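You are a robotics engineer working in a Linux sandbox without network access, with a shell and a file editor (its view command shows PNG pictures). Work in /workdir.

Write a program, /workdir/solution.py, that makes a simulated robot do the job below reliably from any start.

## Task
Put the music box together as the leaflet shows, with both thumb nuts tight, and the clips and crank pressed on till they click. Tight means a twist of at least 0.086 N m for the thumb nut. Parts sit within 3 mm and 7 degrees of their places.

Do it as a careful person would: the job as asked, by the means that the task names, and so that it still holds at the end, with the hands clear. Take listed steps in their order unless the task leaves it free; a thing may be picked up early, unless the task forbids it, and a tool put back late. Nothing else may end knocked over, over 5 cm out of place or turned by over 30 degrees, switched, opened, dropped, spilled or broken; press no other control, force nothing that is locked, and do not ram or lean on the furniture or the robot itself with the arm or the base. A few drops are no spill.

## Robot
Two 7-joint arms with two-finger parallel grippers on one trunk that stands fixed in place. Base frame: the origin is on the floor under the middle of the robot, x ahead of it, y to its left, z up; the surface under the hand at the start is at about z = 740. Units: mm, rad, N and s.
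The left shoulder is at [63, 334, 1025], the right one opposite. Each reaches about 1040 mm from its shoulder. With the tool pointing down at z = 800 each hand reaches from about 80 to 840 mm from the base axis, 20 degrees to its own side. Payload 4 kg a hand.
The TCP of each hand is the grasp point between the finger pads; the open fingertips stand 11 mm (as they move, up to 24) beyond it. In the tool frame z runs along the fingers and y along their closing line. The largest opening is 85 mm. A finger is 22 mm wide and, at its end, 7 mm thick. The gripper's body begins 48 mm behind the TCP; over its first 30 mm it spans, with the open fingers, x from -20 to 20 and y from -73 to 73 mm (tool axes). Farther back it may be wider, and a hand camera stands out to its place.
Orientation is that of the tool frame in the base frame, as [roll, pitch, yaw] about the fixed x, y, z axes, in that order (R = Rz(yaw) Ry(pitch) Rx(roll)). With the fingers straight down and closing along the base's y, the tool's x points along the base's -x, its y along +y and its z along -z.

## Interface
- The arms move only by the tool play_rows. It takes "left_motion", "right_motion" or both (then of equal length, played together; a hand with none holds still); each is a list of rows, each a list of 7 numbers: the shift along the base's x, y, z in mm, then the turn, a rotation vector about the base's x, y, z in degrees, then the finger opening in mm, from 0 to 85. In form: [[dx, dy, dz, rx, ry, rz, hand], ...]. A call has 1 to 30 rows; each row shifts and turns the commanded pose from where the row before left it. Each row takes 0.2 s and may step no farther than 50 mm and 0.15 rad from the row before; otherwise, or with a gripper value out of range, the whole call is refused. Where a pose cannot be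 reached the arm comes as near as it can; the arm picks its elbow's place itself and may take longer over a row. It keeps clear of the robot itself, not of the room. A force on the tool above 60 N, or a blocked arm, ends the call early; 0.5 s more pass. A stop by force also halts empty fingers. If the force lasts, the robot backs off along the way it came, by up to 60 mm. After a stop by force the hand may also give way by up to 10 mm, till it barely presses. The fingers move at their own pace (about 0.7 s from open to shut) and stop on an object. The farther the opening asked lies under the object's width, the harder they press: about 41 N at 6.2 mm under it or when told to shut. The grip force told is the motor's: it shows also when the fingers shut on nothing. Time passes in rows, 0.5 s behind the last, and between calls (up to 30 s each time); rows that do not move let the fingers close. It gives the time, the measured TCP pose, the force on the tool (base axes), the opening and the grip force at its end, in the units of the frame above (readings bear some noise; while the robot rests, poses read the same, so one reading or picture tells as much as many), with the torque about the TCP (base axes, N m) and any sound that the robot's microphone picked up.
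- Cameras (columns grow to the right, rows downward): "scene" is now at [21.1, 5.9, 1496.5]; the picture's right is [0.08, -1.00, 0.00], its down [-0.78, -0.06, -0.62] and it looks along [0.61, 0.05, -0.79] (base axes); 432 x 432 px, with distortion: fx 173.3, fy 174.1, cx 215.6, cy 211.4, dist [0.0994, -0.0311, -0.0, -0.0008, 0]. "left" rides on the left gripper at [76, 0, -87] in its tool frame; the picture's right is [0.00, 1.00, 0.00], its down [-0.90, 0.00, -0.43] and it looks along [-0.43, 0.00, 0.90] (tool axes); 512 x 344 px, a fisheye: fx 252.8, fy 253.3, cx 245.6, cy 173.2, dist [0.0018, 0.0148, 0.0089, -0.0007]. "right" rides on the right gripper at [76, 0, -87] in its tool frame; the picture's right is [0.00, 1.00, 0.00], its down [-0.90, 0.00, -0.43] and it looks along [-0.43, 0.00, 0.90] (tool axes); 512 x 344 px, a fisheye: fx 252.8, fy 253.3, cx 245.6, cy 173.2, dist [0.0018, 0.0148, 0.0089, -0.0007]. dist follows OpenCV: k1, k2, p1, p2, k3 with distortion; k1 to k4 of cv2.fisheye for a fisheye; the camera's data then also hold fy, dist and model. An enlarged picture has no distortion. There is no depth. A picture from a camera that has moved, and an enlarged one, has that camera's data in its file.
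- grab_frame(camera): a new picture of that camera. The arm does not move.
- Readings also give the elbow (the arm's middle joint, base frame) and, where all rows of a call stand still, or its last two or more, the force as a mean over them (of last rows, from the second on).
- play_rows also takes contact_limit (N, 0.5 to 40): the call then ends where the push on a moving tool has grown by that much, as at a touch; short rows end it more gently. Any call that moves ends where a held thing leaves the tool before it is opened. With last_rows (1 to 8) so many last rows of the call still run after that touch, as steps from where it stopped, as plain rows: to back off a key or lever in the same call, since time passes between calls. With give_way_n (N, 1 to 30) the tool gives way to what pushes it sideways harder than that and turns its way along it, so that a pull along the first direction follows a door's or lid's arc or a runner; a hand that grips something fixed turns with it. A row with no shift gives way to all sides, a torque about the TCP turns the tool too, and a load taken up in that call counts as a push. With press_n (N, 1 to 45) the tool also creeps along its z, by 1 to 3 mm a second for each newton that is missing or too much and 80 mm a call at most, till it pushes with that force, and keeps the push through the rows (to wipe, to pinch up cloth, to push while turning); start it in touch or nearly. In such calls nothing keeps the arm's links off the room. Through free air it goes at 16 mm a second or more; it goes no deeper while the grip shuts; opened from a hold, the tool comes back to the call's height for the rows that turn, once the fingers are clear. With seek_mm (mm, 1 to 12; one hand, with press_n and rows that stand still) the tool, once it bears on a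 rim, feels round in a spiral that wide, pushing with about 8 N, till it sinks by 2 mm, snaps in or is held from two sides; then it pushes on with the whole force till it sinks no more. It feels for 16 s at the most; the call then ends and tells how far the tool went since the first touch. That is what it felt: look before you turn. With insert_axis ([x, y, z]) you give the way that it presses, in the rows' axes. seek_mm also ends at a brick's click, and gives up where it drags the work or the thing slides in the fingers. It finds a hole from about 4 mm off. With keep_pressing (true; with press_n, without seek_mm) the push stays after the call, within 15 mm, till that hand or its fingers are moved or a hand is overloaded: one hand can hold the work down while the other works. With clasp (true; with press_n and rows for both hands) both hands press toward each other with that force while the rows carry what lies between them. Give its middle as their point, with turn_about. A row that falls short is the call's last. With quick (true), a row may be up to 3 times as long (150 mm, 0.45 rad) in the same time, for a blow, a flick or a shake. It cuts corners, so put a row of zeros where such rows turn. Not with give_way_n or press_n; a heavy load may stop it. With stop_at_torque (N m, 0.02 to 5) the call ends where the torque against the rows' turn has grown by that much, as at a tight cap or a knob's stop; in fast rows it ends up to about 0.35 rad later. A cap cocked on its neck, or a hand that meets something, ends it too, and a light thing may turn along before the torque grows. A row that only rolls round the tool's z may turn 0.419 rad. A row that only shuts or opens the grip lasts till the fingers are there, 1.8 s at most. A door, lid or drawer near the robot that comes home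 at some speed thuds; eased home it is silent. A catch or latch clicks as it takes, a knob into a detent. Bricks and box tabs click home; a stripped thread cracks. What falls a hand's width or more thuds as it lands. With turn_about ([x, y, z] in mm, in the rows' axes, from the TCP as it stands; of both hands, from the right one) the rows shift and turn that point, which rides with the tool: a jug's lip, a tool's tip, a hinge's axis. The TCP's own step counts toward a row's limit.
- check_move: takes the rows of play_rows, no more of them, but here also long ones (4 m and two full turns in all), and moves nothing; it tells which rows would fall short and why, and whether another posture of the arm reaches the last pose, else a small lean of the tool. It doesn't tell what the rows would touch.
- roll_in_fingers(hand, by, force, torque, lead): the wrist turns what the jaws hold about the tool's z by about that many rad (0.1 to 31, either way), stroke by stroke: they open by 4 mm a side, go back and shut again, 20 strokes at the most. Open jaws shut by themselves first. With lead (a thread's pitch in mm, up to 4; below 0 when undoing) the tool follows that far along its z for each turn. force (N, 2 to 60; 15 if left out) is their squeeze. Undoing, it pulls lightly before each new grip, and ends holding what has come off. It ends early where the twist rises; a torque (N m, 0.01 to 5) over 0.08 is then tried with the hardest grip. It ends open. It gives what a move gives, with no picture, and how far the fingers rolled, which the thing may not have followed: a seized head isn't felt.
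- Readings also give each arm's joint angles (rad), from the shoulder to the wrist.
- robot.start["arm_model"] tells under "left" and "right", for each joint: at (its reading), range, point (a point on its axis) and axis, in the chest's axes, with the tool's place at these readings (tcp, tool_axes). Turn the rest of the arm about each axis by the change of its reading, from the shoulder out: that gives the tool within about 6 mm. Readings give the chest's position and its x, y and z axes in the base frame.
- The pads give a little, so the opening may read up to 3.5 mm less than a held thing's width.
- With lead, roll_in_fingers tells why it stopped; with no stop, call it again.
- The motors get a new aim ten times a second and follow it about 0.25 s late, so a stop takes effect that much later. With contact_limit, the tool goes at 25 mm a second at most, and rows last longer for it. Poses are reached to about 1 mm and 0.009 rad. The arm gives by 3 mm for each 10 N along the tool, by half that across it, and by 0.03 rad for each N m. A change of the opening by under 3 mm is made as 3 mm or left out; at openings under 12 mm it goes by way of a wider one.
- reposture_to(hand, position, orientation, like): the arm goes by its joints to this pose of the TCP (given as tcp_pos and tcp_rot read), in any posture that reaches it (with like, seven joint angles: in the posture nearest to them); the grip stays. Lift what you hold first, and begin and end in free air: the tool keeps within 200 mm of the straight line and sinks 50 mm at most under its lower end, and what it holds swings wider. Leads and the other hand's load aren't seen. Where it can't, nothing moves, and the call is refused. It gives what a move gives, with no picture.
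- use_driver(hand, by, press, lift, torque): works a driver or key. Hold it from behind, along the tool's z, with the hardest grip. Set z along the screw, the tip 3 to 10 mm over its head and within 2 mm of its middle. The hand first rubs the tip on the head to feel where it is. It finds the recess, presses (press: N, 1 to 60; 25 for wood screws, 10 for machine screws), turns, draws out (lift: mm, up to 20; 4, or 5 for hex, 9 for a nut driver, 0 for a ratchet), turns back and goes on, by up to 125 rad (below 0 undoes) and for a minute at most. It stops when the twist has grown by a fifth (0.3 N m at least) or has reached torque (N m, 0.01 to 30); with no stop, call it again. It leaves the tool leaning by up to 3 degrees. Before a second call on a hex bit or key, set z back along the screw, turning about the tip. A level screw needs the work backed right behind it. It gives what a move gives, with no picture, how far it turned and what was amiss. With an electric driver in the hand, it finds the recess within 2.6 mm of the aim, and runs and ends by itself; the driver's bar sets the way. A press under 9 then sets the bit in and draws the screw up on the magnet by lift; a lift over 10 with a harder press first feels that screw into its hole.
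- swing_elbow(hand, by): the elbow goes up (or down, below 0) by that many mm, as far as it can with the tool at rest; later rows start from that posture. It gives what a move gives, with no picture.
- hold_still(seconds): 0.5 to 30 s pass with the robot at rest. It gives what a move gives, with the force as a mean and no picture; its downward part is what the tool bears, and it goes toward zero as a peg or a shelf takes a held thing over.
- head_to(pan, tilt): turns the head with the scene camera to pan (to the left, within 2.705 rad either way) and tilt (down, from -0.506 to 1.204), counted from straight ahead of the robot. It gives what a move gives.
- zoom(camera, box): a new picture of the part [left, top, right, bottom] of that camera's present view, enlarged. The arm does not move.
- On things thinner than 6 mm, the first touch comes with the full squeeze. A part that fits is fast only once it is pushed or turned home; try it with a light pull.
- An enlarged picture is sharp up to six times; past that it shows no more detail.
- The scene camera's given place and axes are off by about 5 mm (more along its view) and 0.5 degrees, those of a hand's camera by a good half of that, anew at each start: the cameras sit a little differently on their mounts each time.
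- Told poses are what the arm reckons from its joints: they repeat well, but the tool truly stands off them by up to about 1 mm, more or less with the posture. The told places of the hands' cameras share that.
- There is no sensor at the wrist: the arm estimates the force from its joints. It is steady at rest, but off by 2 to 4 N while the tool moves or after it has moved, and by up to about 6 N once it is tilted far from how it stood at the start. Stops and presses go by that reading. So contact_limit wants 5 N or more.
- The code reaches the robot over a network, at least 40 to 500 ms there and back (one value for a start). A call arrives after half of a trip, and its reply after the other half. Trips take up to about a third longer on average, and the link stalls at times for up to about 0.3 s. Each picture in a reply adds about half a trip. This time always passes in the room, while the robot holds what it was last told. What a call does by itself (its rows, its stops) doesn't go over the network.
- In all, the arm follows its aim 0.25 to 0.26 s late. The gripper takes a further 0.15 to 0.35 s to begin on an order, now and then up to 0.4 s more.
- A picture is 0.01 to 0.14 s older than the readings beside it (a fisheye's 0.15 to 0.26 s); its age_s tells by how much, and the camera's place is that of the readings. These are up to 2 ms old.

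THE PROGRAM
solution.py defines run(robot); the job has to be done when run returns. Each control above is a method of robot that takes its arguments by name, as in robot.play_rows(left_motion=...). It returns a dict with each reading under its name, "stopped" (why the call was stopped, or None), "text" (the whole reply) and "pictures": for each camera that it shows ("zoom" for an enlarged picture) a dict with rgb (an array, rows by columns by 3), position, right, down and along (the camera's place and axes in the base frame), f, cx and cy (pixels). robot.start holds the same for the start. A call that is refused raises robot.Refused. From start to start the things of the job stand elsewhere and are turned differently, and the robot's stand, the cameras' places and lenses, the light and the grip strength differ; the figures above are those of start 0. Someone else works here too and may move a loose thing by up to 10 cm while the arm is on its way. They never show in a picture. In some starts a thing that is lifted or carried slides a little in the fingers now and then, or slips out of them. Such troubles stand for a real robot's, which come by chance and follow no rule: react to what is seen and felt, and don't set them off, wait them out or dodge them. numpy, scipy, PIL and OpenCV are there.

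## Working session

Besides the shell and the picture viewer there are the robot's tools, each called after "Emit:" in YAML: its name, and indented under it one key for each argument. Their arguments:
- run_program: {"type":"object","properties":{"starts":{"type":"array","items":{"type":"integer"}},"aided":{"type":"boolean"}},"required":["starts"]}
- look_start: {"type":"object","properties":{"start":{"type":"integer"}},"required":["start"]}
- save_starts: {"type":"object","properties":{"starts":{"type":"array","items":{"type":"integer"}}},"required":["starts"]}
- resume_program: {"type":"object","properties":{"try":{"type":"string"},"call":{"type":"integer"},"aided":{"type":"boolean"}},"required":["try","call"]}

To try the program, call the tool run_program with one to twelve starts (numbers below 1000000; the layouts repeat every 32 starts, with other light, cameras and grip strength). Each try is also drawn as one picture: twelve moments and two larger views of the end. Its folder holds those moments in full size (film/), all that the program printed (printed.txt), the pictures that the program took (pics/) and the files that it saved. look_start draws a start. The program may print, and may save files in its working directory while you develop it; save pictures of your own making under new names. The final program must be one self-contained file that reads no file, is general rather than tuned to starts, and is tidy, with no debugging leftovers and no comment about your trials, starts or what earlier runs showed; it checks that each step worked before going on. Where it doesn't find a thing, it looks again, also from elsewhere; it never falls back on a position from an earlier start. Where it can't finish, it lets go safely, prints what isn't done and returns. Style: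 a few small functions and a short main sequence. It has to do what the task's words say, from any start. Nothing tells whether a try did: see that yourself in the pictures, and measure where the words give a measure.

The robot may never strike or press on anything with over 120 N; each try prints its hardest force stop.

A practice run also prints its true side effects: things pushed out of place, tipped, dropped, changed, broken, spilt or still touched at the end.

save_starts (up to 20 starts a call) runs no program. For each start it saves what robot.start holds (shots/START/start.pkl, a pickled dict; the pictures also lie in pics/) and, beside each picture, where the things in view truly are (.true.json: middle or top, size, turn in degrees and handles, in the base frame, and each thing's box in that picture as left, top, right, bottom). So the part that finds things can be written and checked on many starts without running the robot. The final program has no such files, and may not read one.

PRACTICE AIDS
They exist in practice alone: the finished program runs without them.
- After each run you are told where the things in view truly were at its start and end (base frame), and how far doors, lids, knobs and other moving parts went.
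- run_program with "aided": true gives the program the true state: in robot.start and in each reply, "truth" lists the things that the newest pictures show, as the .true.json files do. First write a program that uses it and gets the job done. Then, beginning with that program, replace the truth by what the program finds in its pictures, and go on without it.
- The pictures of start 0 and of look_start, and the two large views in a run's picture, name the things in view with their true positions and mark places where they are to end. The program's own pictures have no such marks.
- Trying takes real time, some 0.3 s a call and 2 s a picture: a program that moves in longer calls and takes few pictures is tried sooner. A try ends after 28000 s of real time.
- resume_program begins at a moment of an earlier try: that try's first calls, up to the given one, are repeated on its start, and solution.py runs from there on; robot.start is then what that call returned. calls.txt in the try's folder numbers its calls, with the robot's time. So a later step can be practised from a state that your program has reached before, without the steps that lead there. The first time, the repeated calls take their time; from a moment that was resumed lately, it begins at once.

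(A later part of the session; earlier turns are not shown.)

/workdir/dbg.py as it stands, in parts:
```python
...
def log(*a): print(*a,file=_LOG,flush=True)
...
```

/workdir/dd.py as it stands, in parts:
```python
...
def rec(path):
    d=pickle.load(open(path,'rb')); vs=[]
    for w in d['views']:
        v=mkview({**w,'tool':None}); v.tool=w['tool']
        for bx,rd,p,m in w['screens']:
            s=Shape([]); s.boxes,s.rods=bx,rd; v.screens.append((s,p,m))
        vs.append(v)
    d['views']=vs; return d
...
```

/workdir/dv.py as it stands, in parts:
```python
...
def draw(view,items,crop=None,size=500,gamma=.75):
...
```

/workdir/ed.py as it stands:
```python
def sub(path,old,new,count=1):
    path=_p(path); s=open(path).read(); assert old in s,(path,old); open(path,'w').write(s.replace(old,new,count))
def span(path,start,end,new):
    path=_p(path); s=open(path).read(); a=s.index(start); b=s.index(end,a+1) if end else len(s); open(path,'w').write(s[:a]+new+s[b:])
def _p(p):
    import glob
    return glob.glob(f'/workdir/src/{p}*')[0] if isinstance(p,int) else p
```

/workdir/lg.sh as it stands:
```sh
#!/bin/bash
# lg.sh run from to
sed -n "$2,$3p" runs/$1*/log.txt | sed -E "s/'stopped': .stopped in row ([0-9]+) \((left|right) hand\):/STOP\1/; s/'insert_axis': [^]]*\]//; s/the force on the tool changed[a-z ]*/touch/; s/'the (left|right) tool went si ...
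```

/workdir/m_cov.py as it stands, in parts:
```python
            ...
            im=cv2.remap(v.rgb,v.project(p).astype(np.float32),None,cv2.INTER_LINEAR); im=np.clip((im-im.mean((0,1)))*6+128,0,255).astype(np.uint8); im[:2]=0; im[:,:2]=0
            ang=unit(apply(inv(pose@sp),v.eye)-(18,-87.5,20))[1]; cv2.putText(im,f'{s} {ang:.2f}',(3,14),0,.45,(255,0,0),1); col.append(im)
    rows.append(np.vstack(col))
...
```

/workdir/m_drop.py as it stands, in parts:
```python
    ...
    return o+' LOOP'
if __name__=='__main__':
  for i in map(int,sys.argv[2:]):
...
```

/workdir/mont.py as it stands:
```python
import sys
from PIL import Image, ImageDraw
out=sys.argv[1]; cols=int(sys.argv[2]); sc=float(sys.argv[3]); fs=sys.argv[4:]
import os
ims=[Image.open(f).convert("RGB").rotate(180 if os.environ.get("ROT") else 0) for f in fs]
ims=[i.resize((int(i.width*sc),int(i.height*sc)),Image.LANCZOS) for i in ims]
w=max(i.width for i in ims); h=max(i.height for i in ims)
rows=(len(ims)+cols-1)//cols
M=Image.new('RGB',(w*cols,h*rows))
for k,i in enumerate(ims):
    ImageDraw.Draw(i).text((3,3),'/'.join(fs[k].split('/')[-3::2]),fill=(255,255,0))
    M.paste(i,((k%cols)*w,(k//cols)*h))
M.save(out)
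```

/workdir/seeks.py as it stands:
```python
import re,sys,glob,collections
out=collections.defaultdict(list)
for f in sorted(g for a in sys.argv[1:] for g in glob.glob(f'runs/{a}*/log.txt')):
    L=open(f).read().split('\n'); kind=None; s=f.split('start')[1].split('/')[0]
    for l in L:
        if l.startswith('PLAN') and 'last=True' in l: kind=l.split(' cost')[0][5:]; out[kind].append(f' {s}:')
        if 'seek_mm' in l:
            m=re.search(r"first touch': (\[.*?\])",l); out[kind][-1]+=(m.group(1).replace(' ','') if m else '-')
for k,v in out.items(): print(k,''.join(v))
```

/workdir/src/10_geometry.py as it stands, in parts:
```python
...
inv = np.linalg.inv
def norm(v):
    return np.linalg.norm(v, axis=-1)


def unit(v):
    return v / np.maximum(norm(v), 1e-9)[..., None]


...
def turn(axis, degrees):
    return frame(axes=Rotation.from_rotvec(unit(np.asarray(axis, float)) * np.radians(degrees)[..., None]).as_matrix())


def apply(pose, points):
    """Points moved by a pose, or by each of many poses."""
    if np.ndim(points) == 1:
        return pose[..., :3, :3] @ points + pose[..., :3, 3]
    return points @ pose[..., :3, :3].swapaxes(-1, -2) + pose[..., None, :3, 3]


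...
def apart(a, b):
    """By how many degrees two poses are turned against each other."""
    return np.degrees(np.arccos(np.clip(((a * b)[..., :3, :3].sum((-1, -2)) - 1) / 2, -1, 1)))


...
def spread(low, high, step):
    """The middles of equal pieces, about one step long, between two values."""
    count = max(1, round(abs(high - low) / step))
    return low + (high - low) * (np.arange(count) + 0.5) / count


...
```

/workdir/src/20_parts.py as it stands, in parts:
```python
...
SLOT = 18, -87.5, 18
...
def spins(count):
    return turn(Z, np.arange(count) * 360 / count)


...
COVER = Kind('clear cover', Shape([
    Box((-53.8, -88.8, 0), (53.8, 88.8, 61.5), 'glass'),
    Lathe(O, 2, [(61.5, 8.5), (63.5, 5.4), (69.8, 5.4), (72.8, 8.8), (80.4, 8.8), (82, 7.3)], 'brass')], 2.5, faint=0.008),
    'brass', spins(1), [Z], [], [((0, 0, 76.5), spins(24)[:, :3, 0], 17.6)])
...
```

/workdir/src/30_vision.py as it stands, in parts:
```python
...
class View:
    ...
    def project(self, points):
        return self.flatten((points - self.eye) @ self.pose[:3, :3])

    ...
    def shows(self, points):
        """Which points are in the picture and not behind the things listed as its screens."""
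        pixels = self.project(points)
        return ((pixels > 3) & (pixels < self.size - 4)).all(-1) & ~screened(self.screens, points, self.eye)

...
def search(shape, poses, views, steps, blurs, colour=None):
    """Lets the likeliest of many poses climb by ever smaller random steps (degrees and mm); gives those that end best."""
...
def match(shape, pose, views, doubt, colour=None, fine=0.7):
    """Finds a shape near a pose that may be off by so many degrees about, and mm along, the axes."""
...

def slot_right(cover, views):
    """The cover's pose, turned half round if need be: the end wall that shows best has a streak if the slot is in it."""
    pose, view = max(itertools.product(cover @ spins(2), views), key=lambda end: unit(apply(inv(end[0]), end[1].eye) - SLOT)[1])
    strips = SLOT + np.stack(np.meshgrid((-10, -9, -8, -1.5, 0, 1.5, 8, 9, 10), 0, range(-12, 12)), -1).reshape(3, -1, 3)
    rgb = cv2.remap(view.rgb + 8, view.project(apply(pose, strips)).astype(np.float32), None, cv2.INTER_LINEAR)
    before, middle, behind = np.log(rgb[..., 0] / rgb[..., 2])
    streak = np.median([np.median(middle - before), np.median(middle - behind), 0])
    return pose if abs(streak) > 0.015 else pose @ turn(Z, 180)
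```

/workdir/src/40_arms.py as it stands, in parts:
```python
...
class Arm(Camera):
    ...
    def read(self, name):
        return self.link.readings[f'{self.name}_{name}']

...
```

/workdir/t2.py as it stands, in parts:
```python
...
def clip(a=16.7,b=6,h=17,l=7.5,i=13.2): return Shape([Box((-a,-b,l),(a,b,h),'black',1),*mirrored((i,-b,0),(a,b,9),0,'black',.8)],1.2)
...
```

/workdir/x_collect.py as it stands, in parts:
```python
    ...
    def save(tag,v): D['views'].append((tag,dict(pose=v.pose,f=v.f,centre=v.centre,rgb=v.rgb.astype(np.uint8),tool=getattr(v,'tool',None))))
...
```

```bash
cd /workdir && grep -n "recognise cover" runs/014*/log.txt runs/015*/log.txt | cut -c1-90; sed -n 1,60p dd.py | grep -n -A12 "def rec"; cat dv.py | head -20
```

```text
runs/014_start0/log.txt:70:  d11 recognise cover 0.92 at [  47.34 -278.2    40.62] moved [
runs/014_start10/log.txt:70:  d11 recognise cover 0.91 at [   6.83 -324.85   42.17] moved 
runs/014_start14/log.txt:70:  d11 recognise cover 0.84 at [  -9.87 -353.08   42.05] moved 
runs/014_start2/log.txt:69:  d11 recognise cover 0.91 at [ 115.5  -343.92   40.55] moved [
runs/014_start2/log.txt:547:  d126 recognise cover 0.89 at [ 212.69 -356.5    33.37] moved
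runs/014_start2/log.txt:603:  d136 recognise cover 0.89 at [ -14.59 -251.35   41.79] moved
runs/014_start3/log.txt:69:  d11 recognise cover 0.91 at [ 123.91 -313.14   41.19] moved [
runs/014_start7/log.txt:71:  d11 recognise cover 0.88 at [  97.67 -307.62   40.5 ] moved [
runs/015_start0/log.txt:70:  d11 recognise cover 0.92 at [  47.27 -277.84   40.98] moved [
runs/015_start1/log.txt:70:  d11 recognise cover 0.90 at [  44.9  -364.74   41.2 ] moved [
runs/015_start1/log.txt:688:  d155 recognise cover 0.93 at [ -17.79 -252.85   41.62] moved
runs/015_start1/log.txt:731:  d165 recognise cover 0.92 at [   0.14 -260.52   41.03] moved
runs/015_start10/log.txt:70:  d11 recognise cover 0.90 at [   7.05 -324.93   41.89] moved 
runs/015_start14/log.txt:70:  d11 recognise cover 0.85 at [ -10.51 -350.88   42.26] moved 
runs/015_start2/log.txt:69:  d11 recognise cover 0.91 at [ 115.45 -343.72   40.72] moved [
runs/015_start4/log.txt:70:  d11 recognise cover 0.94 at [  30.16 -290.07   41.26] moved [
runs/015_start5/log.txt:69:  d11 recognise cover 0.88 at [  28.42 -372.75   41.07] moved [
runs/015_start7/log.txt:71:  d11 recognise cover 0.90 at [  98.08 -307.41   40.78] moved [
runs/015_start7/log.txt:668:  d142 recognise cover 0.41 at [  2.33  -9.14 126.52] moved [ 
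18:def rec(path):
19-    d=pickle.load(open(path,'rb')); vs=[]
20-    for w in d['views']:
21-        v=mkview({**w,'tool':None}); v.tool=w['tool']
22-        for bx,rd,p,m in w['screens']:
23-            s=Shape([]); s.boxes,s.rods=bx,rd; v.screens.append((s,p,m))
24-        vs.append(v)
25-    d['views']=vs; return d
26:def recs(run,name,stereo=None):
27-    import re
28-    for f in sorted(glob.glob(f'/workdir/runs/{run}*/log.txt')):
29-        for m in re.finditer(r' d(\d+) (match|recognise) %s ([\d.]+)'%name,open(f).read()):
30-            d=rec(f.replace('log.txt','d%03d.pkl'%int(m[1]))); d['id']=f.split('start')[1].split('/')[0]+'d'+m[1]
31-            if stereo is None or stereo==(len(d['views'])>1): yield d
# dev: loads src and adds drawing + dimension fitting
from dev import *
import os
for _f in sorted(glob.glob('/workdir/src/*.py')): exec(compile(open(_f).read(),_f,'exec'))
def draw(view,items,crop=None,size=500,gamma=.75):
    pts=[]
    for shape,pose in items:
        p,t,w=shape.outline(apply(inv(pose),view.eye)); p=apply(pose,p); s=view.shows(p); pts.append((view.project(p[s]),w[s]))
    im=(255*(view.rgb/255)**gamma).astype(np.uint8)
    if crop and len(pts[0][0]):
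        a=pts[0][0]; c=(a.min(0)+a.max(0))/2; h=(a.max(0)-a.min(0)).max()/2*crop
    else: c=view.size/2; h=view.size.max()/2
    k=size/2/h; M=np.array([[k,0,size/2-k*c[0]],[0,k,size/2-k*c[1]]])
    im=cv2.warpAffine(im,M,(size,size),flags=cv2.INTER_CUBIC)
    for a,w in pts:
        for (u,v),ww in zip(a@M[:,:2].T+M[:,2],w): cv2.circle(im,(int(u*16),int(v*16)),10,(0,255,0) if ww>.9 else (255,0,255),-1,cv2.LINE_AA,4)
    return im
def fit_dims(make,dims,groups,free,iters=4,reaches=(2,1.5,1,.7),faint=.02):
    """groups: list of [pose,[views]]; each has own pose"""
    dims=dict(dims)
```

```bash
cd /workdir && rm -f v/a.png && cat > t.py <<'E'
from dd import *
ims=[]
for n in (11,155,165):
    d=rec(f'runs/015_start1/d{n:03d}.pkl'); views=d['views']; cover=d['pose']
    pose, view = max(itertools.product(cover @ spins(2), views), key=lambda end: unit(apply(inv(end[0]), end[1].eye) - SLOT)[1])
    strips = SLOT + np.stack(np.meshgrid((-10, -9, -8, -1.5, 0, 1.5, 8, 9, 10), 0, range(-12, 12)), -1).reshape(3, -1, 3)
    rgb = cv2.remap(view.rgb + 8, view.project(apply(pose, strips)).astype(np.float32), None, cv2.INTER_LINEAR)
    b,m,a = np.log(rgb[..., 0] / rgb[..., 2]); print(n,np.median(m-b),np.median(m-a),unit(apply(inv(pose), view.eye) - SLOT).round(2))
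    im=draw(view,[(COVER.shape,cover)],None,512)
    u,v=view.project(apply(pose,np.array(SLOT,float))); cv2.circle(im,(int(u),int(v)),40,(255,0,0),1)
    ims.append(im)
Image.fromarray(np.hstack(ims)).save('v/a.png')
E
python3 t.py
```

```text
11 -0.0060534403 -0.009372935 [-0.19  0.38  0.91]
155 -0.016805392 -0.012371823 [-0.22  0.55  0.8 ]
165 0.007083539 6.550737e-05 [-0.15  0.58  0.8 ]
```

View /workdir/v/a.png

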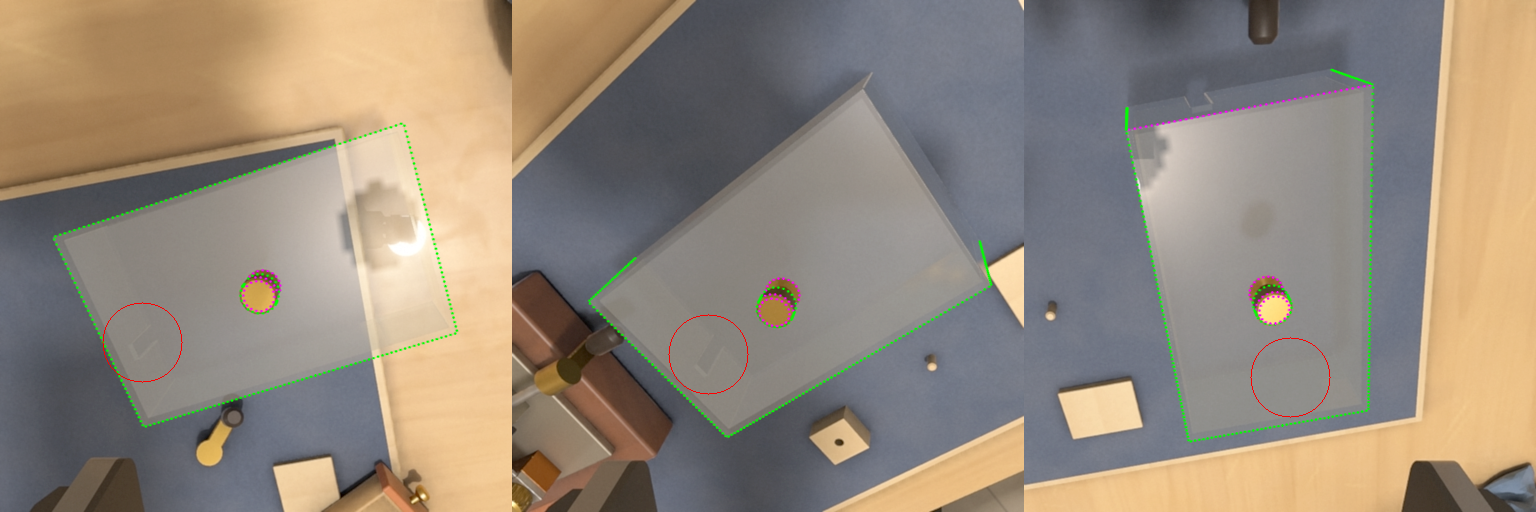

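```bash
cd /workdir && rm -f v/a.png && sed -n 1,17p dd.py && cat m_cov2.py | head -30
```

```text
from dv import *
import pickle
def mkview(d):
    v=View.__new__(View); v.pose=d['pose']; v.f=d['f']; v.centre=d['centre']; v.rgb=d['rgb'].astype(np.float32); v.size=np.array(v.rgb.shape[1::-1]); v.slopes={}; v.tool=d['tool']
    v.screens=[] if v.tool is None else [(Shape(fingers(d.get('gap',85),tip_of(d.get('gap',85)))),v.tool,.7)]
    return v
def data(s):
    D=pickle.load(open(f'/workdir/data/{s}.pkl','rb')); D['views']=[(t,mkview(d)) for t,d in D['views']]; return D
def data2(s):
    D=data(s); c=D['case']@inv(D['case_head'])
    for t,v in D['views']:
        if t in('head','mid','wide'): v.told=v.pose; v.pose=c@v.pose
    return D
def of(D,tag): return [v for t,v in D['views'] if t==tag or t[0]==tag]
STARTS=(1,2,3,7,8,9,10,12,14,16,18)
KINDS={k.name:k for k in (CYLINDER,CLIP,FLYWHEEL,BLOCK,COMB,NUT,DRAWER,CRANK,COVER)}
GT=pickle.load(open('/workdir/data/gt.pkl','rb'))
from dd import *
P=pickle.load(open('data/cov.pkl','rb'))
def streak(pose,view,x0=18):
    grid=np.stack(np.meshgrid(x0+np.array([-10,-9,-8,-1.5,0,1.5,8,9,10]),-87.5,np.arange(6,30)),-1).reshape(3,-1,3)
    rgb=cv2.remap(view.rgb,view.project(apply(pose,grid)).astype(np.float32),None,cv2.INTER_LINEAR)
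    left,middle,right=np.log((rgb[...,0]+8)/(rgb[...,2]+8))
    return abs(np.median([np.median(middle-left),np.median(middle-right),0]))
for s in STARTS:
    D=data2(s); vs=of(D,'clear cover'); out=[]
    for sp in spins(2):
        for v in vs:
            p=P[s]@sp; ang=unit(apply(inv(p),v.eye)-(18,-87.5,20))[1]
            out.append(f'{ang:5.2f}: {streak(p,v):.3f} ({max(streak(p,v,x) for x in range(-36,0,3)):.3f})' if ang>.2 else ' '*20)
    print(f'{s:2}',' | '.join(out))
```

```bash
cd /workdir && rm -f v/a.png && cat > m_cov3.py <<'E'
from dd import *
import re
# all views of a cover, with the pose turned the true way round
items=[]
for f in sorted(glob.glob('runs/01[4-9]*/log.txt')):
    L=open(f).read().split('\n'); yaw=None; cy=None
    for l in L:
        m=re.search(r"TRUTH clear cover .*'yaw': (-?[\d.]+)",l)
        if m: yaw=float(m[1])
        m=re.search(r"TRUTH music box work board .*'yaw': (-?[\d.]+)",l)
        if m: cy=float(m[1])
        m=re.search(r' d(\d+) (match|recognise) cover ([\d.]+)',l)
        if m and float(m[3])>.6:
            d=rec(f.replace('log.txt','d%03d.pkl'%int(m[1]))); p=d['pose']
            if apart(p,turn(Z,yaw-cy))>90: p=p@turn(Z,180)
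            items.append((f[5:8]+'_'+f.split('start')[1].split('/')[0]+'d'+m[1],m[2],p,d['views']))
if __name__=='__main__':
    tiles=[]
    for name,how,p,views in items:
        if how!='recognise' and apply(p,COVER.shape.middle)[2]>80: continue
        row=[]
        for sp in spins(2):
            pose=p@sp; v=max(views,key=lambda v:abs(unit(apply(inv(pose),v.eye)-SLOT)[1])); ang=unit(apply(inv(pose),v.eye)-SLOT)[1]
            g=SLOT+np.stack(np.meshgrid(np.arange(-15,15,.5),0,np.arange(24,-18,-.5),indexing='ij'),-1)[:,0].transpose(1,0,2)
            im=cv2.remap(v.rgb,v.project(apply(pose,g)).astype(np.float32),None,cv2.INTER_LINEAR)
            im=np.clip(128+(im-np.median(im,(0,1)))*6,0,255).astype(np.uint8).copy(); cv2.putText(im,f'{ang:.2f}',(0,10),0,.35,(255,255,0)); row.append(im)
        t=np.vstack([np.zeros((14,120,3),np.uint8),np.hstack(row)]); cv2.putText(t,name,(0,10),0,.35,(255,255,255)); tiles.append(np.pad(t,((0,0),(0,8),(0,0))))
    while len(tiles)%10: tiles.append(tiles[0]*0)
    Image.fromarray(np.vstack([np.hstack(tiles[i:i+10]) for i in range(0,len(tiles),10)])).save('v/a.png')
E
python3 m_cov3.py
```

```text
(no output)
```

View /workdir/v/a.png

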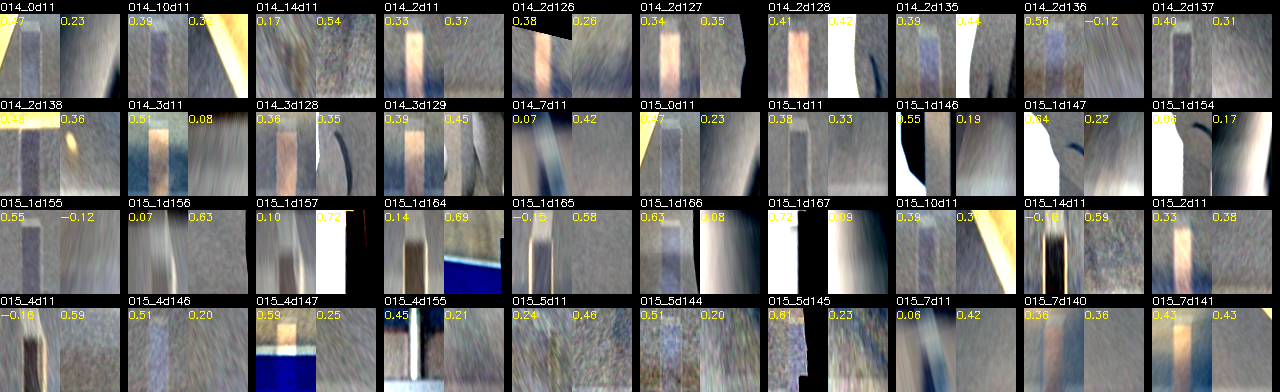

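```bash
cd /workdir && python3 - <<'E'
from ed import *
span(30,"def slot_right",None,'''def slot_clarity(cover, view):
    """How clearly both sides of the slot show where they would be if the cover had this pose."""
    wall = SLOT + np.stack(np.meshgrid(spread(-8, 8, 0.25), 0, spread(-13, 15, 0.25)), -1)[0]
    tones = np.log(cv2.remap(view.rgb, view.project(apply(cover, wall)).astype(np.float32), None, cv2.INTER_LINEAR) + 8)
    steps = norm(np.median(np.gradient(cv2.GaussianBlur(tones, (0, 0), 3), axis=0), axis=1))
    return steps.reshape(2, -1)[:, 8:-8].max(1).min()


''')
E
cat > t.py <<'E'
from m_cov3 import *
A=[];B=[]
for name,how,p,views in items:
    if how!='recognise' and (views[0].tool is not None and norm(views[0].tool[:3,3]-apply(p,90*Z))<30): continue
    for i,sp in enumerate(spins(2)):
        for v in views:
            pose=p@sp; ang=unit(apply(inv(pose),v.eye)-SLOT)[1]
            if abs(ang)>.3 and v.shows(apply(pose,np.array([SLOT],float)))[0]: (B if i else A).append(round(1e4*float(slot_clarity(pose,v))))
print(sorted(A)); print(sorted(B))
E
python3 t.py
```

```text
[33, 35, 38, 46, 47, 51, 57, 57, 58, 63, 64, 64, 68, 83, 91, 97, 117, 121, 123, 128, 130, 131, 152, 181, 183, 192]
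[5, 6, 6, 7, 7, 9, 9, 9, 10, 11, 12, 15, 15, 15, 16, 16, 17, 21, 21, 22, 23, 26]
```

```bash
cd /workdir && F='TRUTH (comb|steel|thumb|fly|bearing|pin|music box w|crank|clear)'; ./lg.sh 015_start10 456 490 125 | grep -v -E "$F" | grep -v " l " | tail -16; echo ...;  ./lg.sh 015_start10 528 562 125 | grep -v -E "$F" | grep -v " l " | tail -16
```

```text
372 r n9 d[-47.13 -2.86 -96.71] -> [-132.68 -0.22 31.9 ] F[-0.2 -0.1 -1.5] g54.0/41 
 d109 match drawer 0.74 at [-123.01 -0.27 23.6 ] moved [ 0.21 -0.02 -0. ] [-0.49 -0.49 0.09]
 d110 match case 0.92 at [-1.8 0.05 42.47] moved [-0.78 0. -0.03] [-0. 0. 0.]
 TRUTH trinket drawer [-114. 0. 21.] {'yaw': -87.0, 'tilt': 0}
379 r n3 d[ 8.49 0.78 -1.05] -> [-124.2 -0.86 30.4 ] F[-1.5 0.2 -0.1] g54.0/41 
 d111 match drawer 0.65 at [-115.09 -1.32 20.44] moved [-0.98 -0.66 -0.9 ] [ 0.04 1.35 -0.15]
 d112 match case 0.98 at [-1.92 0.05 42.53] moved [-0.12 0. 0.03] [-0. 0. -0.01]
 TRUTH trinket drawer [-114. 2. 24.] {'yaw': -87.0, 'tilt': 1}
382 r n2 d[-0.29 1.47 2.23] -> [-124.16 1.85 33.4 ] F[-0.6 -1.3 -2.1] g54.0/41 
383 r n22 d[38.76 0.75 -0.77] -> [-121.77 1.62 32.4 ] F[-2.5 -1. -0.5] g54.0/41 {cl: 7} {STOP5 touch'}
 TRUTH trinket drawer [-109. 0. 26.] {'yaw': -87.0, 'tilt': 8}
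384 r n7 -> [-118.25 -0.16 33.6 ] F[-8.1 -1.3 -7.4] g54.0/41 {'press_n': 10, , 'seek_mm': 2.5} {went: [3.4, -1.1, 0.3]}
385 r n7 -> [-116.59 -0.95 30. ] F[-7.7 -1.6 -1. ] g54.0/41 {'press_n': 10, , 'seek_mm': 2.5} {went: [1.7, -0.6, -3.4]}
 TRUTH trinket drawer [-106. -0. 21.] {'yaw': -87.0, 'tilt': 12}
 TRUTH music box case [ 2. -1. 42.] {'yaw': -87.0, 'tilt': 0}
386 r n7 -> [-114.59 -0.85 27.7 ] F[-8.4 -2.9 -3. ] g54.0/41 {'press_n': 14, , 'seek_mm': 2.5} {went: [2.0, 0.2, -2.4]}
...
419 r n9 d[-43.16 -5.03 -93.32] -> [-131.2 -2.6 34.8] F[-1.5 -0.3 -0.4] g54.0/41 
 TRUTH trinket drawer [-118. -3. 26.] {'yaw': -89.0, 'tilt': 7}
 d120 match drawer 0.61 at [-118.6 -1.35 20.33] moved [ 0.87 0.28 -3.24] [ 0.33 -4.63 -0.65]
 d121 match case 0.89 at [ 3.56 -2.2 42.87] moved [0.07 0.02 0.37] [-0.12 0.01 -0.09]
 TRUTH trinket drawer [-109. -3. 29.] {'yaw': -88.0, 'tilt': 3}
425 r n3 d[10.76 -0.45 3.71] -> [-121.12 -3.22 39.5 ] F[-2. 0.4 -1.9] g54.0/41 
 d122 match drawer 0.55 at [-110.42 -3.02 20.46] moved [-1.17 -1.43 -2.27] [-1.24 4.44 1.17]
 d123 match drawer 0.54 at [-109.22 -1.82 22.52] moved [ 0.03 -0.23 -0.2 ] [-0.36 1.14 0.45]
 d124 match case 0.92 at [ 3.12 -2.34 43.05] moved [-0.44 -0.05 0.55] [ 0.01 0.04 -0.02]
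428 r n2 d[-0.96 -0.41 0.39] -> [-121.48 -4.5 39.7 ] F[-0.8 -0.2 -1.6] g54.0/41 
429 r n22 d[38.3 2.74 0.16] -> [-119.95 -3.98 39.2 ] F[-2.8 -0.8 -0.8] g54.0/41 {cl: 7} {STOP4 touch'}
 TRUTH trinket drawer [-106. -2. 32.] {'yaw': -88.0, 'tilt': 7}
 TRUTH music box case [ 4. -3. 42.] {'yaw': -87.0, 'tilt': 0}
430 r n7 -> [-117.58 -2.6 40.7 ] F[-10.5 1.6 1.7] g54.0/41 {'press_n': 10, , 'seek_mm': 2.5} {went: [2.3, 1.9, 1.3]}
431 r n7 -> [-115.62 -1.5 42.6 ] F[-8.3 -1.4 -7. ] g54.0/40 {'press_n': 10, , 'seek_mm': 2.5} {went: [1.7, 1.1, 1.9]}
432 r n7 -> [-115.04 -1.83 41.6 ] F[-8.2 -4.6 -1.3] g54.0/40 {'press_n': 14, , 'seek_mm': 2.5} {went: [0.7, -0.4, -1.2]}
```

```bash
cd /workdir && show(){ n=$(grep -n "TROUBLE $2" runs/015_start$1/log.txt | head -1| cut -d: -f1); echo "### $1 $2"; ./lg.sh 015_start$1 $((n-$3)) $((n+$4)) 125; }; show 4 "the fingers missed" 7 0; show 10 "the fingers missed" 7 0; show 4 "the case is not" 6 0; show 5 "the pin cyl" 4 0
```

```text
### 4 the fingers missed
 d28 match clip 0.91 at [ 3.63 183.32 5.68] moved [-0.26 -0.29 -0.14] [-0.66 4.48 -0.5 ]
 TRUTH bearing clip [-52. 184. 6.] {'yaw': 22.0, 'tilt': 90}
107 l n2 d[ 1.78 -1.33 -14.39] -> [ -3.26 176.51 58.1 ] F[0.3 1. 0.5] g47.2/0 
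 TRUTH bearing clip [-73. 184. 6.] {'yaw': -155.0, 'tilt': 90}
108 l n15 d[ -0.25 1.36 -31.17] -> [ -2.86 177.71 25.7 ] F[0.7 1.1 1.7] g47.2/0 {cl: 7} 
109 l n3 -> [ -3.56 177.91 26.5 ] F[ 1.3 -0.4 2.6] g0.0/30 
110 l n3 -> [ -2.76 177.71 25.9 ] F[-0.8 0.8 1.3] g40.0/0 
TROUBLE the fingers missed the bearing clip
### 10 the fingers missed
 d48 match flywheel 0.96 at [-153.97 -26.98 20.11] moved [-0.26 0.13 -0.14] [ 0.12 0.51 -0. ]
 TRUTH flywheel [-168. -84. 15.] {'yaw': 4.0, 'tilt': 101}
175 r n2 d[ 0.42 0.4 -15.33] -> [-152.81 -31.53 77.3 ] F[ 1.4 -1.5 0.3] g35.6/0 {'heard': 'thud'}
 TRUTH flywheel [-175. -115. 9.] {'yaw': -63.0, 'tilt': 71}
176 r n14 d[ 0.1 0.26 -29.73] -> [-152.81 -31.53 47.5 ] F[0.9 0.4 1.6] g35.6/0 {cl: 7} 
177 r n3 -> [-152.61 -31.54 47.5 ] F[ 0. -0.2 1.9] g0.0/34 
178 r n3 -> [-152.61 -31.54 47.5 ] F[ 0. -0.2 1.9] g28.8/0 
TROUBLE the fingers missed the flywheel
### 4 the case is not
441 l n4 d[-0.27 -0.83 -3.81] -> [ 16.65 55.51 111.2 ] F[-1.1 3.5 6.8] g0.0/33 {cl: 7} 
442 l n7 -> [ 16.65 55.81 110.7 ] F[-13.6 12.9 40.2] g0.0/32 {'press_n': 40, , 'keep_pressing': True} 
 d122 match drawer 0.82 at [-126.45 5.7 22.99] moved [0.11 0.29 0.31] [ 0.17 0.5 -0.24]
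 d123 match case 0.42 at [-3.68 1.16 42.65] moved [0.04 0.36 0.15] [ 0. 0.01 -0.03]
 d124 match case 0.41 at [-3.89 1.21 42.79] moved [-0.17 0.42 0.29] [-0. 0.01 -0.06]
 d125 match case 0.41 at [-3.91 1.23 42.8 ] moved [-0.18 0.43 0.3 ] [-0. 0.01 -0.05]
TROUBLE the case is not to be seen
### 5 the pin cyl
PLAN pin cylinder cost 0.64 left w31.4 last=True from [ 53. 303. 20.] tilts 1 0 end [18. -6. 70.] cpu 1
90 l n3 -> [-16.62 91.47 140.3 ] F[1.1 1.9 0.2] g45.2/0 
91 l n14 d[ 68.69 253.75 -55.69] -> [ 52.45 345.66 83.8 ] F[0.6 0.9 0.2] g45.2/0 
 d18 match cylinder 0.54 at [ 53.02 303.14 19.88] moved [ 0.25 0.29 -0.08] [ 0.57 0.01 -0.81]
TROUBLE the pin cylinder is no longer where it was
```

```bash
cd /workdir && rm -f v/a.png && python3 mont.py v/a.png 3 1 runs/015_start4/d123.jpg runs/015_start10/d109.jpg runs/015_start10/d111.jpg runs/015_start10/d112.jpg runs/015_start5/d018.jpg runs/015_start7/d125.jpg
```

```text
(no output)
```

View /workdir/v/a.png

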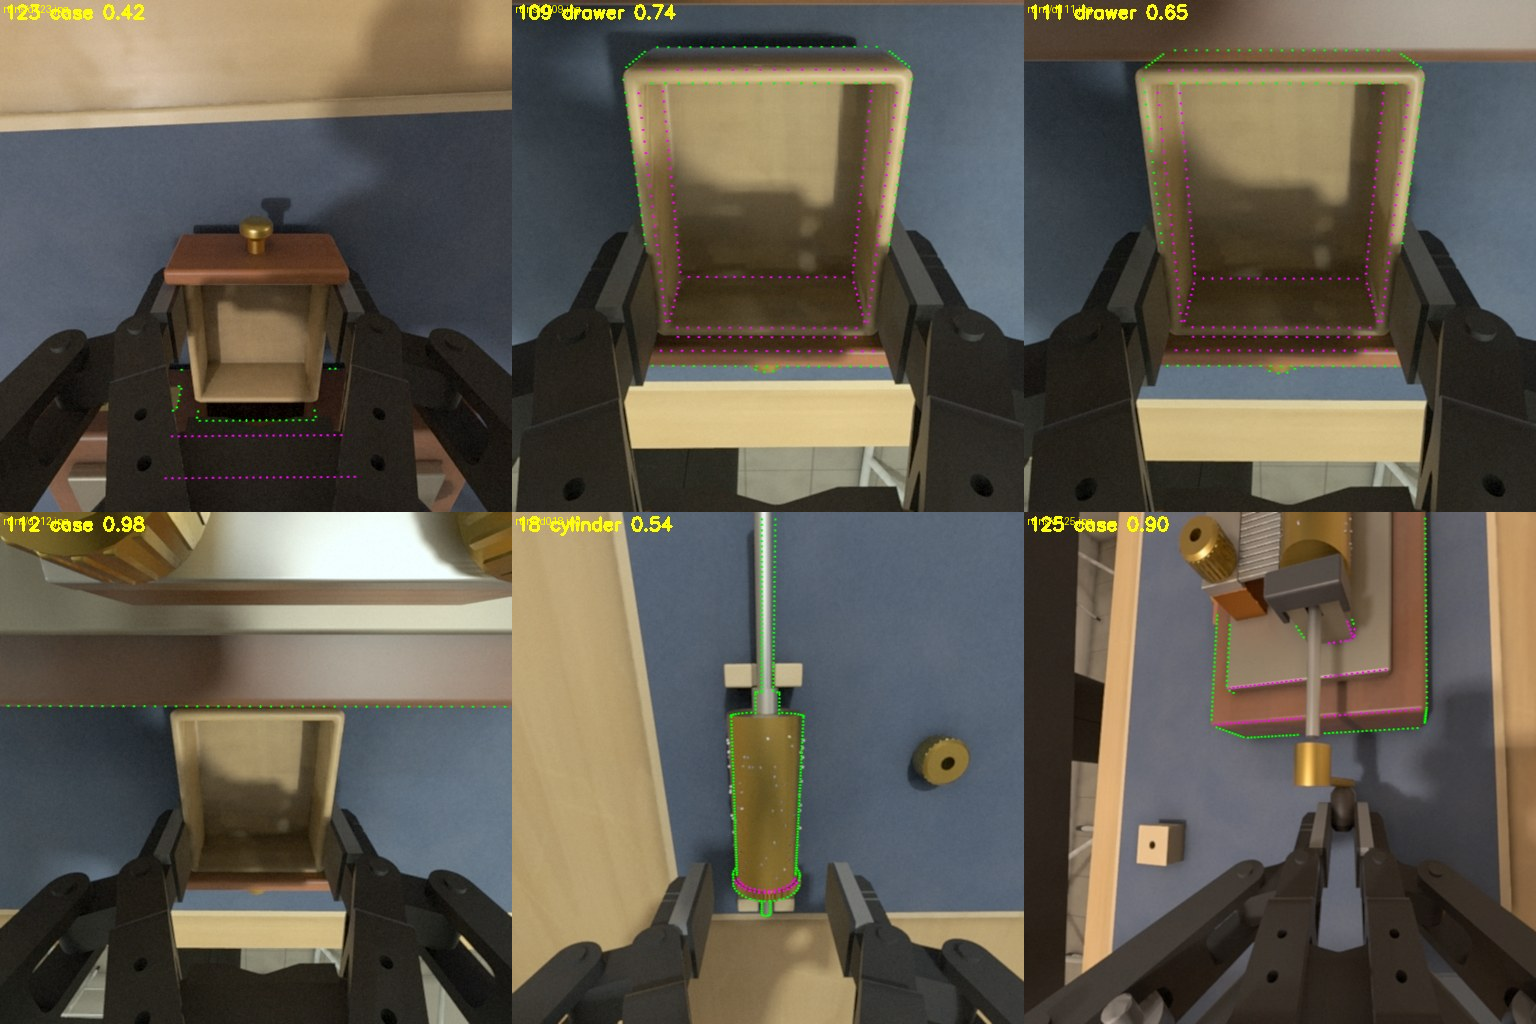

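```bash
cd /workdir && cat > pecks.py <<'E'
import re,sys,glob,collections,numpy as np
out=collections.defaultdict(list)
vec=lambda s:np.array(s.split(),float)
for f in sorted(g for a in sys.argv[1:] for g in glob.glob(f'runs/{a}*/log.txt')):
    L=[l for l in open(f).read().split('\n') if 'TRUTH' not in l]; kind=None; s=f.split('start')[1].split('/')[0]; last={}; armed=False
    for l in L:
        if l.startswith('PLAN'): kind=l.split(' cost')[0].split()[-1] if 'last=True' in l else None; side=re.search(r'(left|right)',l).group(1)[0]; armed=False
        if 'match case' in l: armed=True
        m=re.match(r'\d+ (.) \w+ n\d+ d\[(.*?)\] -> \[(.*?)\] F\[(.*?)\] g([\d.]+)/(\d+)',l)
        if m:
            p=vec(m[3]); d=vec(m[2])
            if kind and armed and m[1]==side and 'contact_limit\': 7' in l and float(m[5])>3 and int(m[6])>10:
                u=d/np.linalg.norm(d); out[kind].append(f"{s}:{(p-last[m[1]])@u:.1f}/{np.linalg.norm(d):.0f}"+('*' if 'stopped' in l else '')+f"({-vec(m[4])@u:.0f}N)"); armed=False
            last[m[1]]=p
for k,v in out.items(): print(k,' '.join(v))
E
python3 pecks.py 014 015
```

```text
cylinder 0:11.8/14(4N) 10:5.7/13*(-0N) 14:6.3/14*(-1N) 14:12.6/14(5N) 2:6.7/13*(-0N) 3:2.0/13*(0N) 7:10.3/13(4N) 0:3.9/14*(3N) 1:12.9/14(2N) 10:13.4/15(3N) 14:12.6/15(4N) 2:13.0/14(1N) 4:8.9/14*(2N) 5:10.4/14*(1N) 7:8.7/14*(-1N)
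clip 0:2.5/9*(3N) 0:8.7/9(3N) 10:2.8/9*(-1N) 10:10.3/10(5N) 14:2.7/9*(2N) 14:1.9/9*(3N) 2:3.1/9*(-2N) 2:7.4/8(-1N) 3:7.3/9*(-1N) 3:9.5/10(1N) 7:3.0/9*(-1N) 7:3.2/9*(-1N) 0:2.3/8*(3N) 0:0.6/8*(1N) 1:4.3/8(6N) 1:4.6/8(3N) 1:8.6/9(-1N) 1:2.6/9*(1N) 10:1.7/9*(-1N) 10:9.8/9(2N) 14:8.2/9(1N) 14:0.1/9*(1N) 14:22.2/22(3N) 14:17.4/21*(4N) 14:17.5/22*(4N) 2:8.6/9(-3N) 2:9.4/9(0N) 4:8.7/9(1N) 4:2.6/9*(7N) 4:0.3/9*(-0N) 5:3.1/9*(3N) 5:9.2/10*(1N) 5:6.5/8*(-0N) 7:9.4/9(-3N) 7:9.4/9(-1N)
flywheel 14:19.3/20(2N) 2:20.0/21(4N) 3:18.8/20(4N) 7:18.5/20(3N) 0:3.5/20*(2N) 1:19.4/20(2N) 10:3.2/19*(-2N) 2:18.8/20(4N) 4:18.2/20(5N) 5:19.0/20(2N) 7:18.6/20(4N)
block 14:14.2/39*(0N) 2:4.8/40*(-0N) 3:34.7/40*(-2N) 7:13.6/40*(-1N) 0:4.1/40*(-1N) 1:38.0/39(6N) 10:14.4/40*(-1N) 2:13.9/39*(-0N) 4:14.0/40*(-1N) 5:14.6/41*(0N) 7:13.6/40*(-3N)
comb 14:4.2/17*(3N) 2:13.2/16(4N) 3:14.8/17*(2N) 7:17.2/17(-3N) 0:5.1/17*(0N) 1:16.3/16(-0N) 10:4.4/16*(-0N) 2:14.2/17(4N) 4:17.0/17(-1N) 5:15.5/18(3N) 7:16.9/17(-2N)
nut 14:6.7/8(2N) 14:6.0/8(6N) 2:6.3/8(5N) 2:5.8/7(4N) 3:1.6/8*(0N) 3:6.0/8(2N) 7:5.8/8(2N) 7:7.0/9(4N) 0:7.1/9*(3N) 0:5.9/8(1N) 1:1.6/8*(2N) 1:6.5/8(2N) 10:6.0/8(5N) 10:6.0/7(1N) 2:6.6/8(2N) 2:7.1/8(5N) 4:6.0/8(4N) 4:5.3/7(4N) 5:6.2/8(3N) 5:6.0/8(0N) 7:7.1/8(3N) 7:6.5/8(2N)
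drawer 14:0.5/38*(1N) 2:2.5/38*(2N) 3:4.0/39*(2N) 3:3.7/39*(2N) 7:4.1/39*(3N) 0:1.7/39*(2N) 0:40.7/39(1N) 1:38.2/38(1N) 10:2.4/39*(3N) 10:1.6/38*(3N) 10:4.4/40*(3N) 10:3.6/39*(3N) 2:3.0/39*(1N) 4:19.7/22(4N) 4:3.8/40*(2N) 5:4.3/40*(0N) 5:2.7/39*(1N) 7:2.4/38*(2N)
crank 14:13.1/14(4N) 14:13.1/14(2N) 14:12.9/14(1N) 2:14.9/15(-1N) 3:13.8/14(1N) 0:14.3/14(3N) 0:4.0/23*(-0N) 0:18.9/22(3N) 0:18.4/21(2N) 0:19.9/22(3N) 0:18.3/21(3N) 1:13.1/14(4N) 4:12.9/14(-1N) 5:12.9/14(3N) 7:7.2/14*(0N) 7:12.1/13(0N)
cover 2:40.4/54*(3N) 2:53.1/54(3N) 3:51.7/55*(-3N) 1:31.8/54*(0N) 1:31.1/54*(-0N) 1:52.9/55*(-0N) 4:47.6/54*(-1N) 5:51.5/54(5N)
```

```bash
cd /workdir && python3 seeks.py 014 015 | grep -E "drawer|clip" | fold -w 220; for s in 2 4 5 7; do grep -B1 -E "seek_mm" runs/015_start$s/log.txt | grep -E "g5[34]\.|TRUTH trinket" | sed -E "s/'insert_axis': [^]]*\]//; s/ +/ /g" | cut -c1-100; done
```

```text
bearing clip  0:[-1.8,0.9,-7.0] 0: 10:[-0.9,2.9,-0.6] 10: 14: 14:[-1.3,0.7,-7.3] 14:[-1.2,-3.5,-7.4] 2:[-2.1,-0.5,-7.8] 2: 3: 3: 7:[-0.9,1.8,-7.2] 7:[-1.0,-0.5,-0.2] 0:[-0.1,2.0,-0.6] 0:[-3.3,-1.3,-7.3] 1:[-0.7,12.5,-15.
9] 1:[-3.2,5.0,-4.6] 1: 1:[0.5,0.4,-7.1] 10:[-1.7,1.3,-7.1] 10: 14: 14:[-1.1,4.0,-0.5] 14: 14: 14: 14: 14: 2: 2: 4: 4: 4:[-1.8,-5.4,-8.9] 4:[-1.4,0.9,-6.8] 5:[-2.3,5.2,-8.2] 5: 5: 7: 7:
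trinket drawer  14:[41.5,-2.2,0.5] 2:[43.8,-0.6,2.9] 3:[3.5,0.0,-2.4][1.5,-0.9,-0.6][1.2,0.1,-0.8][1.1,-1.4,2.0] 3:[43.2,-0.5,3.1] 7:[41.5,-4.0,2.3] 0:[2.4,1.0,4.6][1.0,0.3,0.8][1.1,-1.6,-2.0][0.8,1.1,3.0] 0: 1: 10:[3.4,
-1.1,0.3][1.7,-0.6,-3.4][2.0,0.2,-2.4][1.1,-2.3,0.2] 10:[2.3,1.9,1.3][1.7,1.1,1.9][0.7,-0.4,-1.2][1.1,-0.3,-2.6] 10:[3.6,-2.9,7.0][2.6,0.0,0.5][2.1,-0.7,-2.1][1.8,-0.5,0.5] 10:[41.1,1.2,-1.0] 2:[1.1,-1.1,-0.3] 4: 4:[42.2
,-3.7,0.8] 5:[3.2,-1.7,-2.0][2.8,0.0,-2.5][2.1,0.1,-1.5][-1.2,-1.8,2.0] 5:[42.9,0.8,0.9] 7:[41.8,-6.2,0.3]
 TRUTH trinket drawer [-69. -1. 20.] {'yaw': -92.0, 'tilt': 1}
373 r play n7 d[0. 0. 0.] -> [-77.67 -1.13 30.83] F[-6.3 4.7 0.8] g53.8/39 dj0.05 {'press_n': 10, , 
 TRUTH trinket drawer [-70. 4. 21.] {'yaw': -92.0, 'tilt': 0}
485 r play n7 d[0. 0. 0.] -> [-81.48 2.06 33.71] F[-3.4 -0.2 1.8] g54.0/43 dj0.19 {'press_n': 10, , 
 TRUTH trinket drawer [-111. -4. 25.] {'yaw': -88.0, 'tilt': 6}
429 r play n7 d[0. 0. 0.] -> [-119.91 -3.4 31.29] F[-9.5 0. -0.1] g54.1/37 dj0.31 {'press_n': 10, , 
430 r play n7 d[0. 0. 0.] -> [-117.21 -3.61 28.89] F[-6.7 -3.9 -3.7] g54.1/37 dj0.31 {'press_n': 10,
431 r play n7 d[0. 0. 0.] -> [-114.91 -3.52 27.39] F[-5.9 -4.9 -0.6] g54.1/37 dj0.33 {'press_n': 14,
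432 r play n7 d[0. 0. 0.] -> [-116.22 -5.11 29.29] F[-8.8 -1.8 9.2] g54.1/38 dj0.33 {'press_n': 18, 
476 r play n7 d[0. 0. 0.] -> [-75.61 -2.65 35.69] F[-1.9 -2. 1.3] g54.1/37 dj0.02 {'press_n': 10, , 
 TRUTH trinket drawer [-67. -2. 22.] {'yaw': -95.0, 'tilt': 0}
397 r play n7 d[0. 0. 0.] -> [-80.68 -2.77 30.28] F[-3.9 0.5 0. ] g54.1/35 dj0.10 {'press_n': 10, , 
```

```bash
cd /workdir && cat > bias.py <<'E'
import re,sys,glob,collections,numpy as np
out=collections.defaultdict(list)
vec=lambda s:np.array(s.split(),float)
for f in sorted(g for a in sys.argv[1:] for g in glob.glob(f'runs/{a}*/log.txt')):
    L=[l for l in open(f).read().split('\n') if 'TRUTH' not in l]; kind=None; s=f.split('start')[1].split('/')[0]; last={}; armed=False; cur=None
    for l in L:
        if l.startswith('PLAN'): kind=l.split(' cost')[0].split()[-1] if 'last=True' in l else None; side=re.search(r'(left|right)',l).group(1)[0]; armed=False
        if 'match case' in l: armed=True
        if 'TROUBLE' in l: cur=None
        m=re.match(r'\d+ (.) \w+ n\d+ d\[(.*?)\] -> \[(.*?)\] F\[(.*?)\] g([\d.]+)/(\d+)',l)
        if m and kind and m[1]==side:
            p=vec(m[3]); d=vec(m[2]); F=vec(m[4]); held=float(m[5])>3 and int(m[6])>10
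            if armed and 'contact_limit\': 7' in l and held and not cur:
                cur=dict(u=d/np.linalg.norm(d),p=last['p'],F=last['F'],stop='stopped' in l and (p-last['p'])@d/np.linalg.norm(d)<5); armed=False
            elif cur and not held:
                e=last['p']-cur['p']+.15*(last['F']-cur['F']); e-=cur['u']*(e@cur['u']); k=np.abs(cur['u'])<.5
                out[kind].append((f"{s}{side}{'*' if cur['stop'] else ''}",e[k])); cur=None
            last=dict(p=p,F=F)
for k,v in out.items():
    E=np.array([e for _,e in v]); print(k,'median',np.median(E,0).round(1),' '.join(f'{n}({e[0]:.1f},{e[1]:.1f})' for n,e in v) if k in('clip','drawer','crank','cover') else f'sd {E.std(0).round(1)}')
E
python3 bias.py 014 015
```

```text
cylinder median [-0.9  0.3] sd [1.3 1.3]
clip median [-0.2  0.4] 0l*(-0.8,1.4) 0r(-0.4,-1.0) 10l*(1.3,2.5) 10r(-0.4,-1.1) 14l*(-0.0,0.5) 14r*(-1.0,-2.9) 2l*(-1.5,0.2) 2l(-0.3,0.9) 3r(1.9,8.0) 3r(0.1,-0.3) 7l*(-0.6,2.2) 7r*(-1.1,-2.7) 0l*(1.0,2.2) 0r*(-1.8,-1.2) 1r(0.5,15.4) 1l(-0.8,3.8) 1l(0.0,0.1) 1r*(1.4,0.2) 10l*(-0.4,0.7) 10r(0.2,-0.4) 14l(0.2,-3.2) 14l*(0.3,2.4) 14r(0.6,0.4) 14r(0.8,0.4) 14r(-0.2,-0.5) 2l(0.0,0.3) 2l(-0.5,1.0) 4l(0.6,1.6) 4r*(-0.9,-4.8) 4r*(-1.3,1.0) 5r*(-1.1,6.6) 5l(0.3,-0.3) 5r(-0.2,0.1) 7l(0.3,1.3) 7r(-0.4,0.1)
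flywheel median [0.  0.2] sd [0.3 0.4]
block median [-0.6 -0. ] sd [0.6 0.9]
comb median [ 0. -0.] sd [0.6 0.4]
nut median [0.2 0.1] sd [0.5 0.4]
drawer median [0.3 0.4] 14r*(1.5,-0.8) 2r*(0.6,2.1) 3r*(1.3,2.9) 7r*(2.4,2.6) 0l(-2.8,0.1) 1r(-0.4,-0.3) 10r*(-2.2,-0.4) 2r*(1.1,0.4) 4r(0.0,1.1) 4r*(-1.8,0.3) 5r*(-0.5,0.4) 7r*(2.1,0.4)
crank median [ 0.5 -0.4] 14r(1.5,-3.5) 14r(2.3,-2.3) 14r(3.4,-3.2) 2r(0.5,-1.0) 3r(1.1,-0.1) 0r(1.2,-0.4) 0r*(4.7,2.5) 0r(-0.2,-0.1) 0r(0.3,0.6) 0r(1.0,-0.3) 0r(-0.4,0.3) 1r(-0.1,-0.7) 4r(0.2,0.4) 5r(0.4,-0.7) 7r(-3.0,-13.5) 7r(-0.7,0.4)
cover median [0.5 0.2] 2r(0.7,0.2) 3r(0.8,-1.2) 1r(-0.1,-0.2) 4r(-0.8,1.2) 5r(0.5,0.3)
```

```bash
cd /workdir && cat > t.py <<'E'
import re,sys,glob,numpy as np
vec=lambda s:np.array(s.split(),float)
pairs=[];small=[]
for f in glob.glob('runs/015*/log.txt'):
    last={};prev={}
    for l in open(f):
        m=re.match(r'\d+ (.) (\w+) n(\d+) d\[(.*?)\] -> \[(.*?)\] F\[(.*?)\] g([\d.]+)/(\d+) dj\S+(.*)',l)
        m0=re.search(r"work board .*'yaw': (-?[\d.]+)",l)
        if m0: a=np.radians(float(m0[1])+90); R=np.array([[np.cos(a),np.sin(a),0],[-np.sin(a),np.cos(a),0],[0,0,1]])
        if not m: continue
        s=m[1]; p=vec(m[5]); d=R@vec(m[4]); plain=m[2]=='play' and not m[9].strip() and 0<np.linalg.norm(d)<25
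        e=p-last.get(s,p)-d if plain else None
        if e is not None and np.abs(e).max()>3: e=None
        if e is not None:
            small.append((np.linalg.norm(d),*e))
            if prev.get(s) is not None: pairs.append((*prev[s],*e,np.linalg.norm(d)))
        prev[s]=e; last[s]=p
P=np.array(pairs);S=np.array(small)
for lo,hi in((0,.6),(.6,1.2),(1.2,3),(3,25)):
    k=(S[:,0]>lo)&(S[:,0]<=hi); q=(P[:,6]>lo)&(P[:,6]<=hi); print(lo,hi,k.sum(),S[k,1:].std(0).round(2),[np.corrcoef(P[q,i],P[q,3+i])[0,1].round(2) for i in range(3)])
E
python3 t.py
```

```text
0 0.6 29 [0.44 0.33 0.38] [np.float64(-0.42), np.float64(-0.42), np.float64(-0.73)]
0.6 1.2 39 [0.4  0.45 0.45] [np.float64(-0.29), np.float64(-0.53), np.float64(-0.56)]
1.2 3 21 [0.4  0.4  0.57] [np.float64(-0.5), np.float64(-0.43), np.float64(-0.57)]
3 25 324 [0.5  0.49 0.5 ] [np.float64(0.05), np.float64(-0.26), np.float64(0.09)]
```

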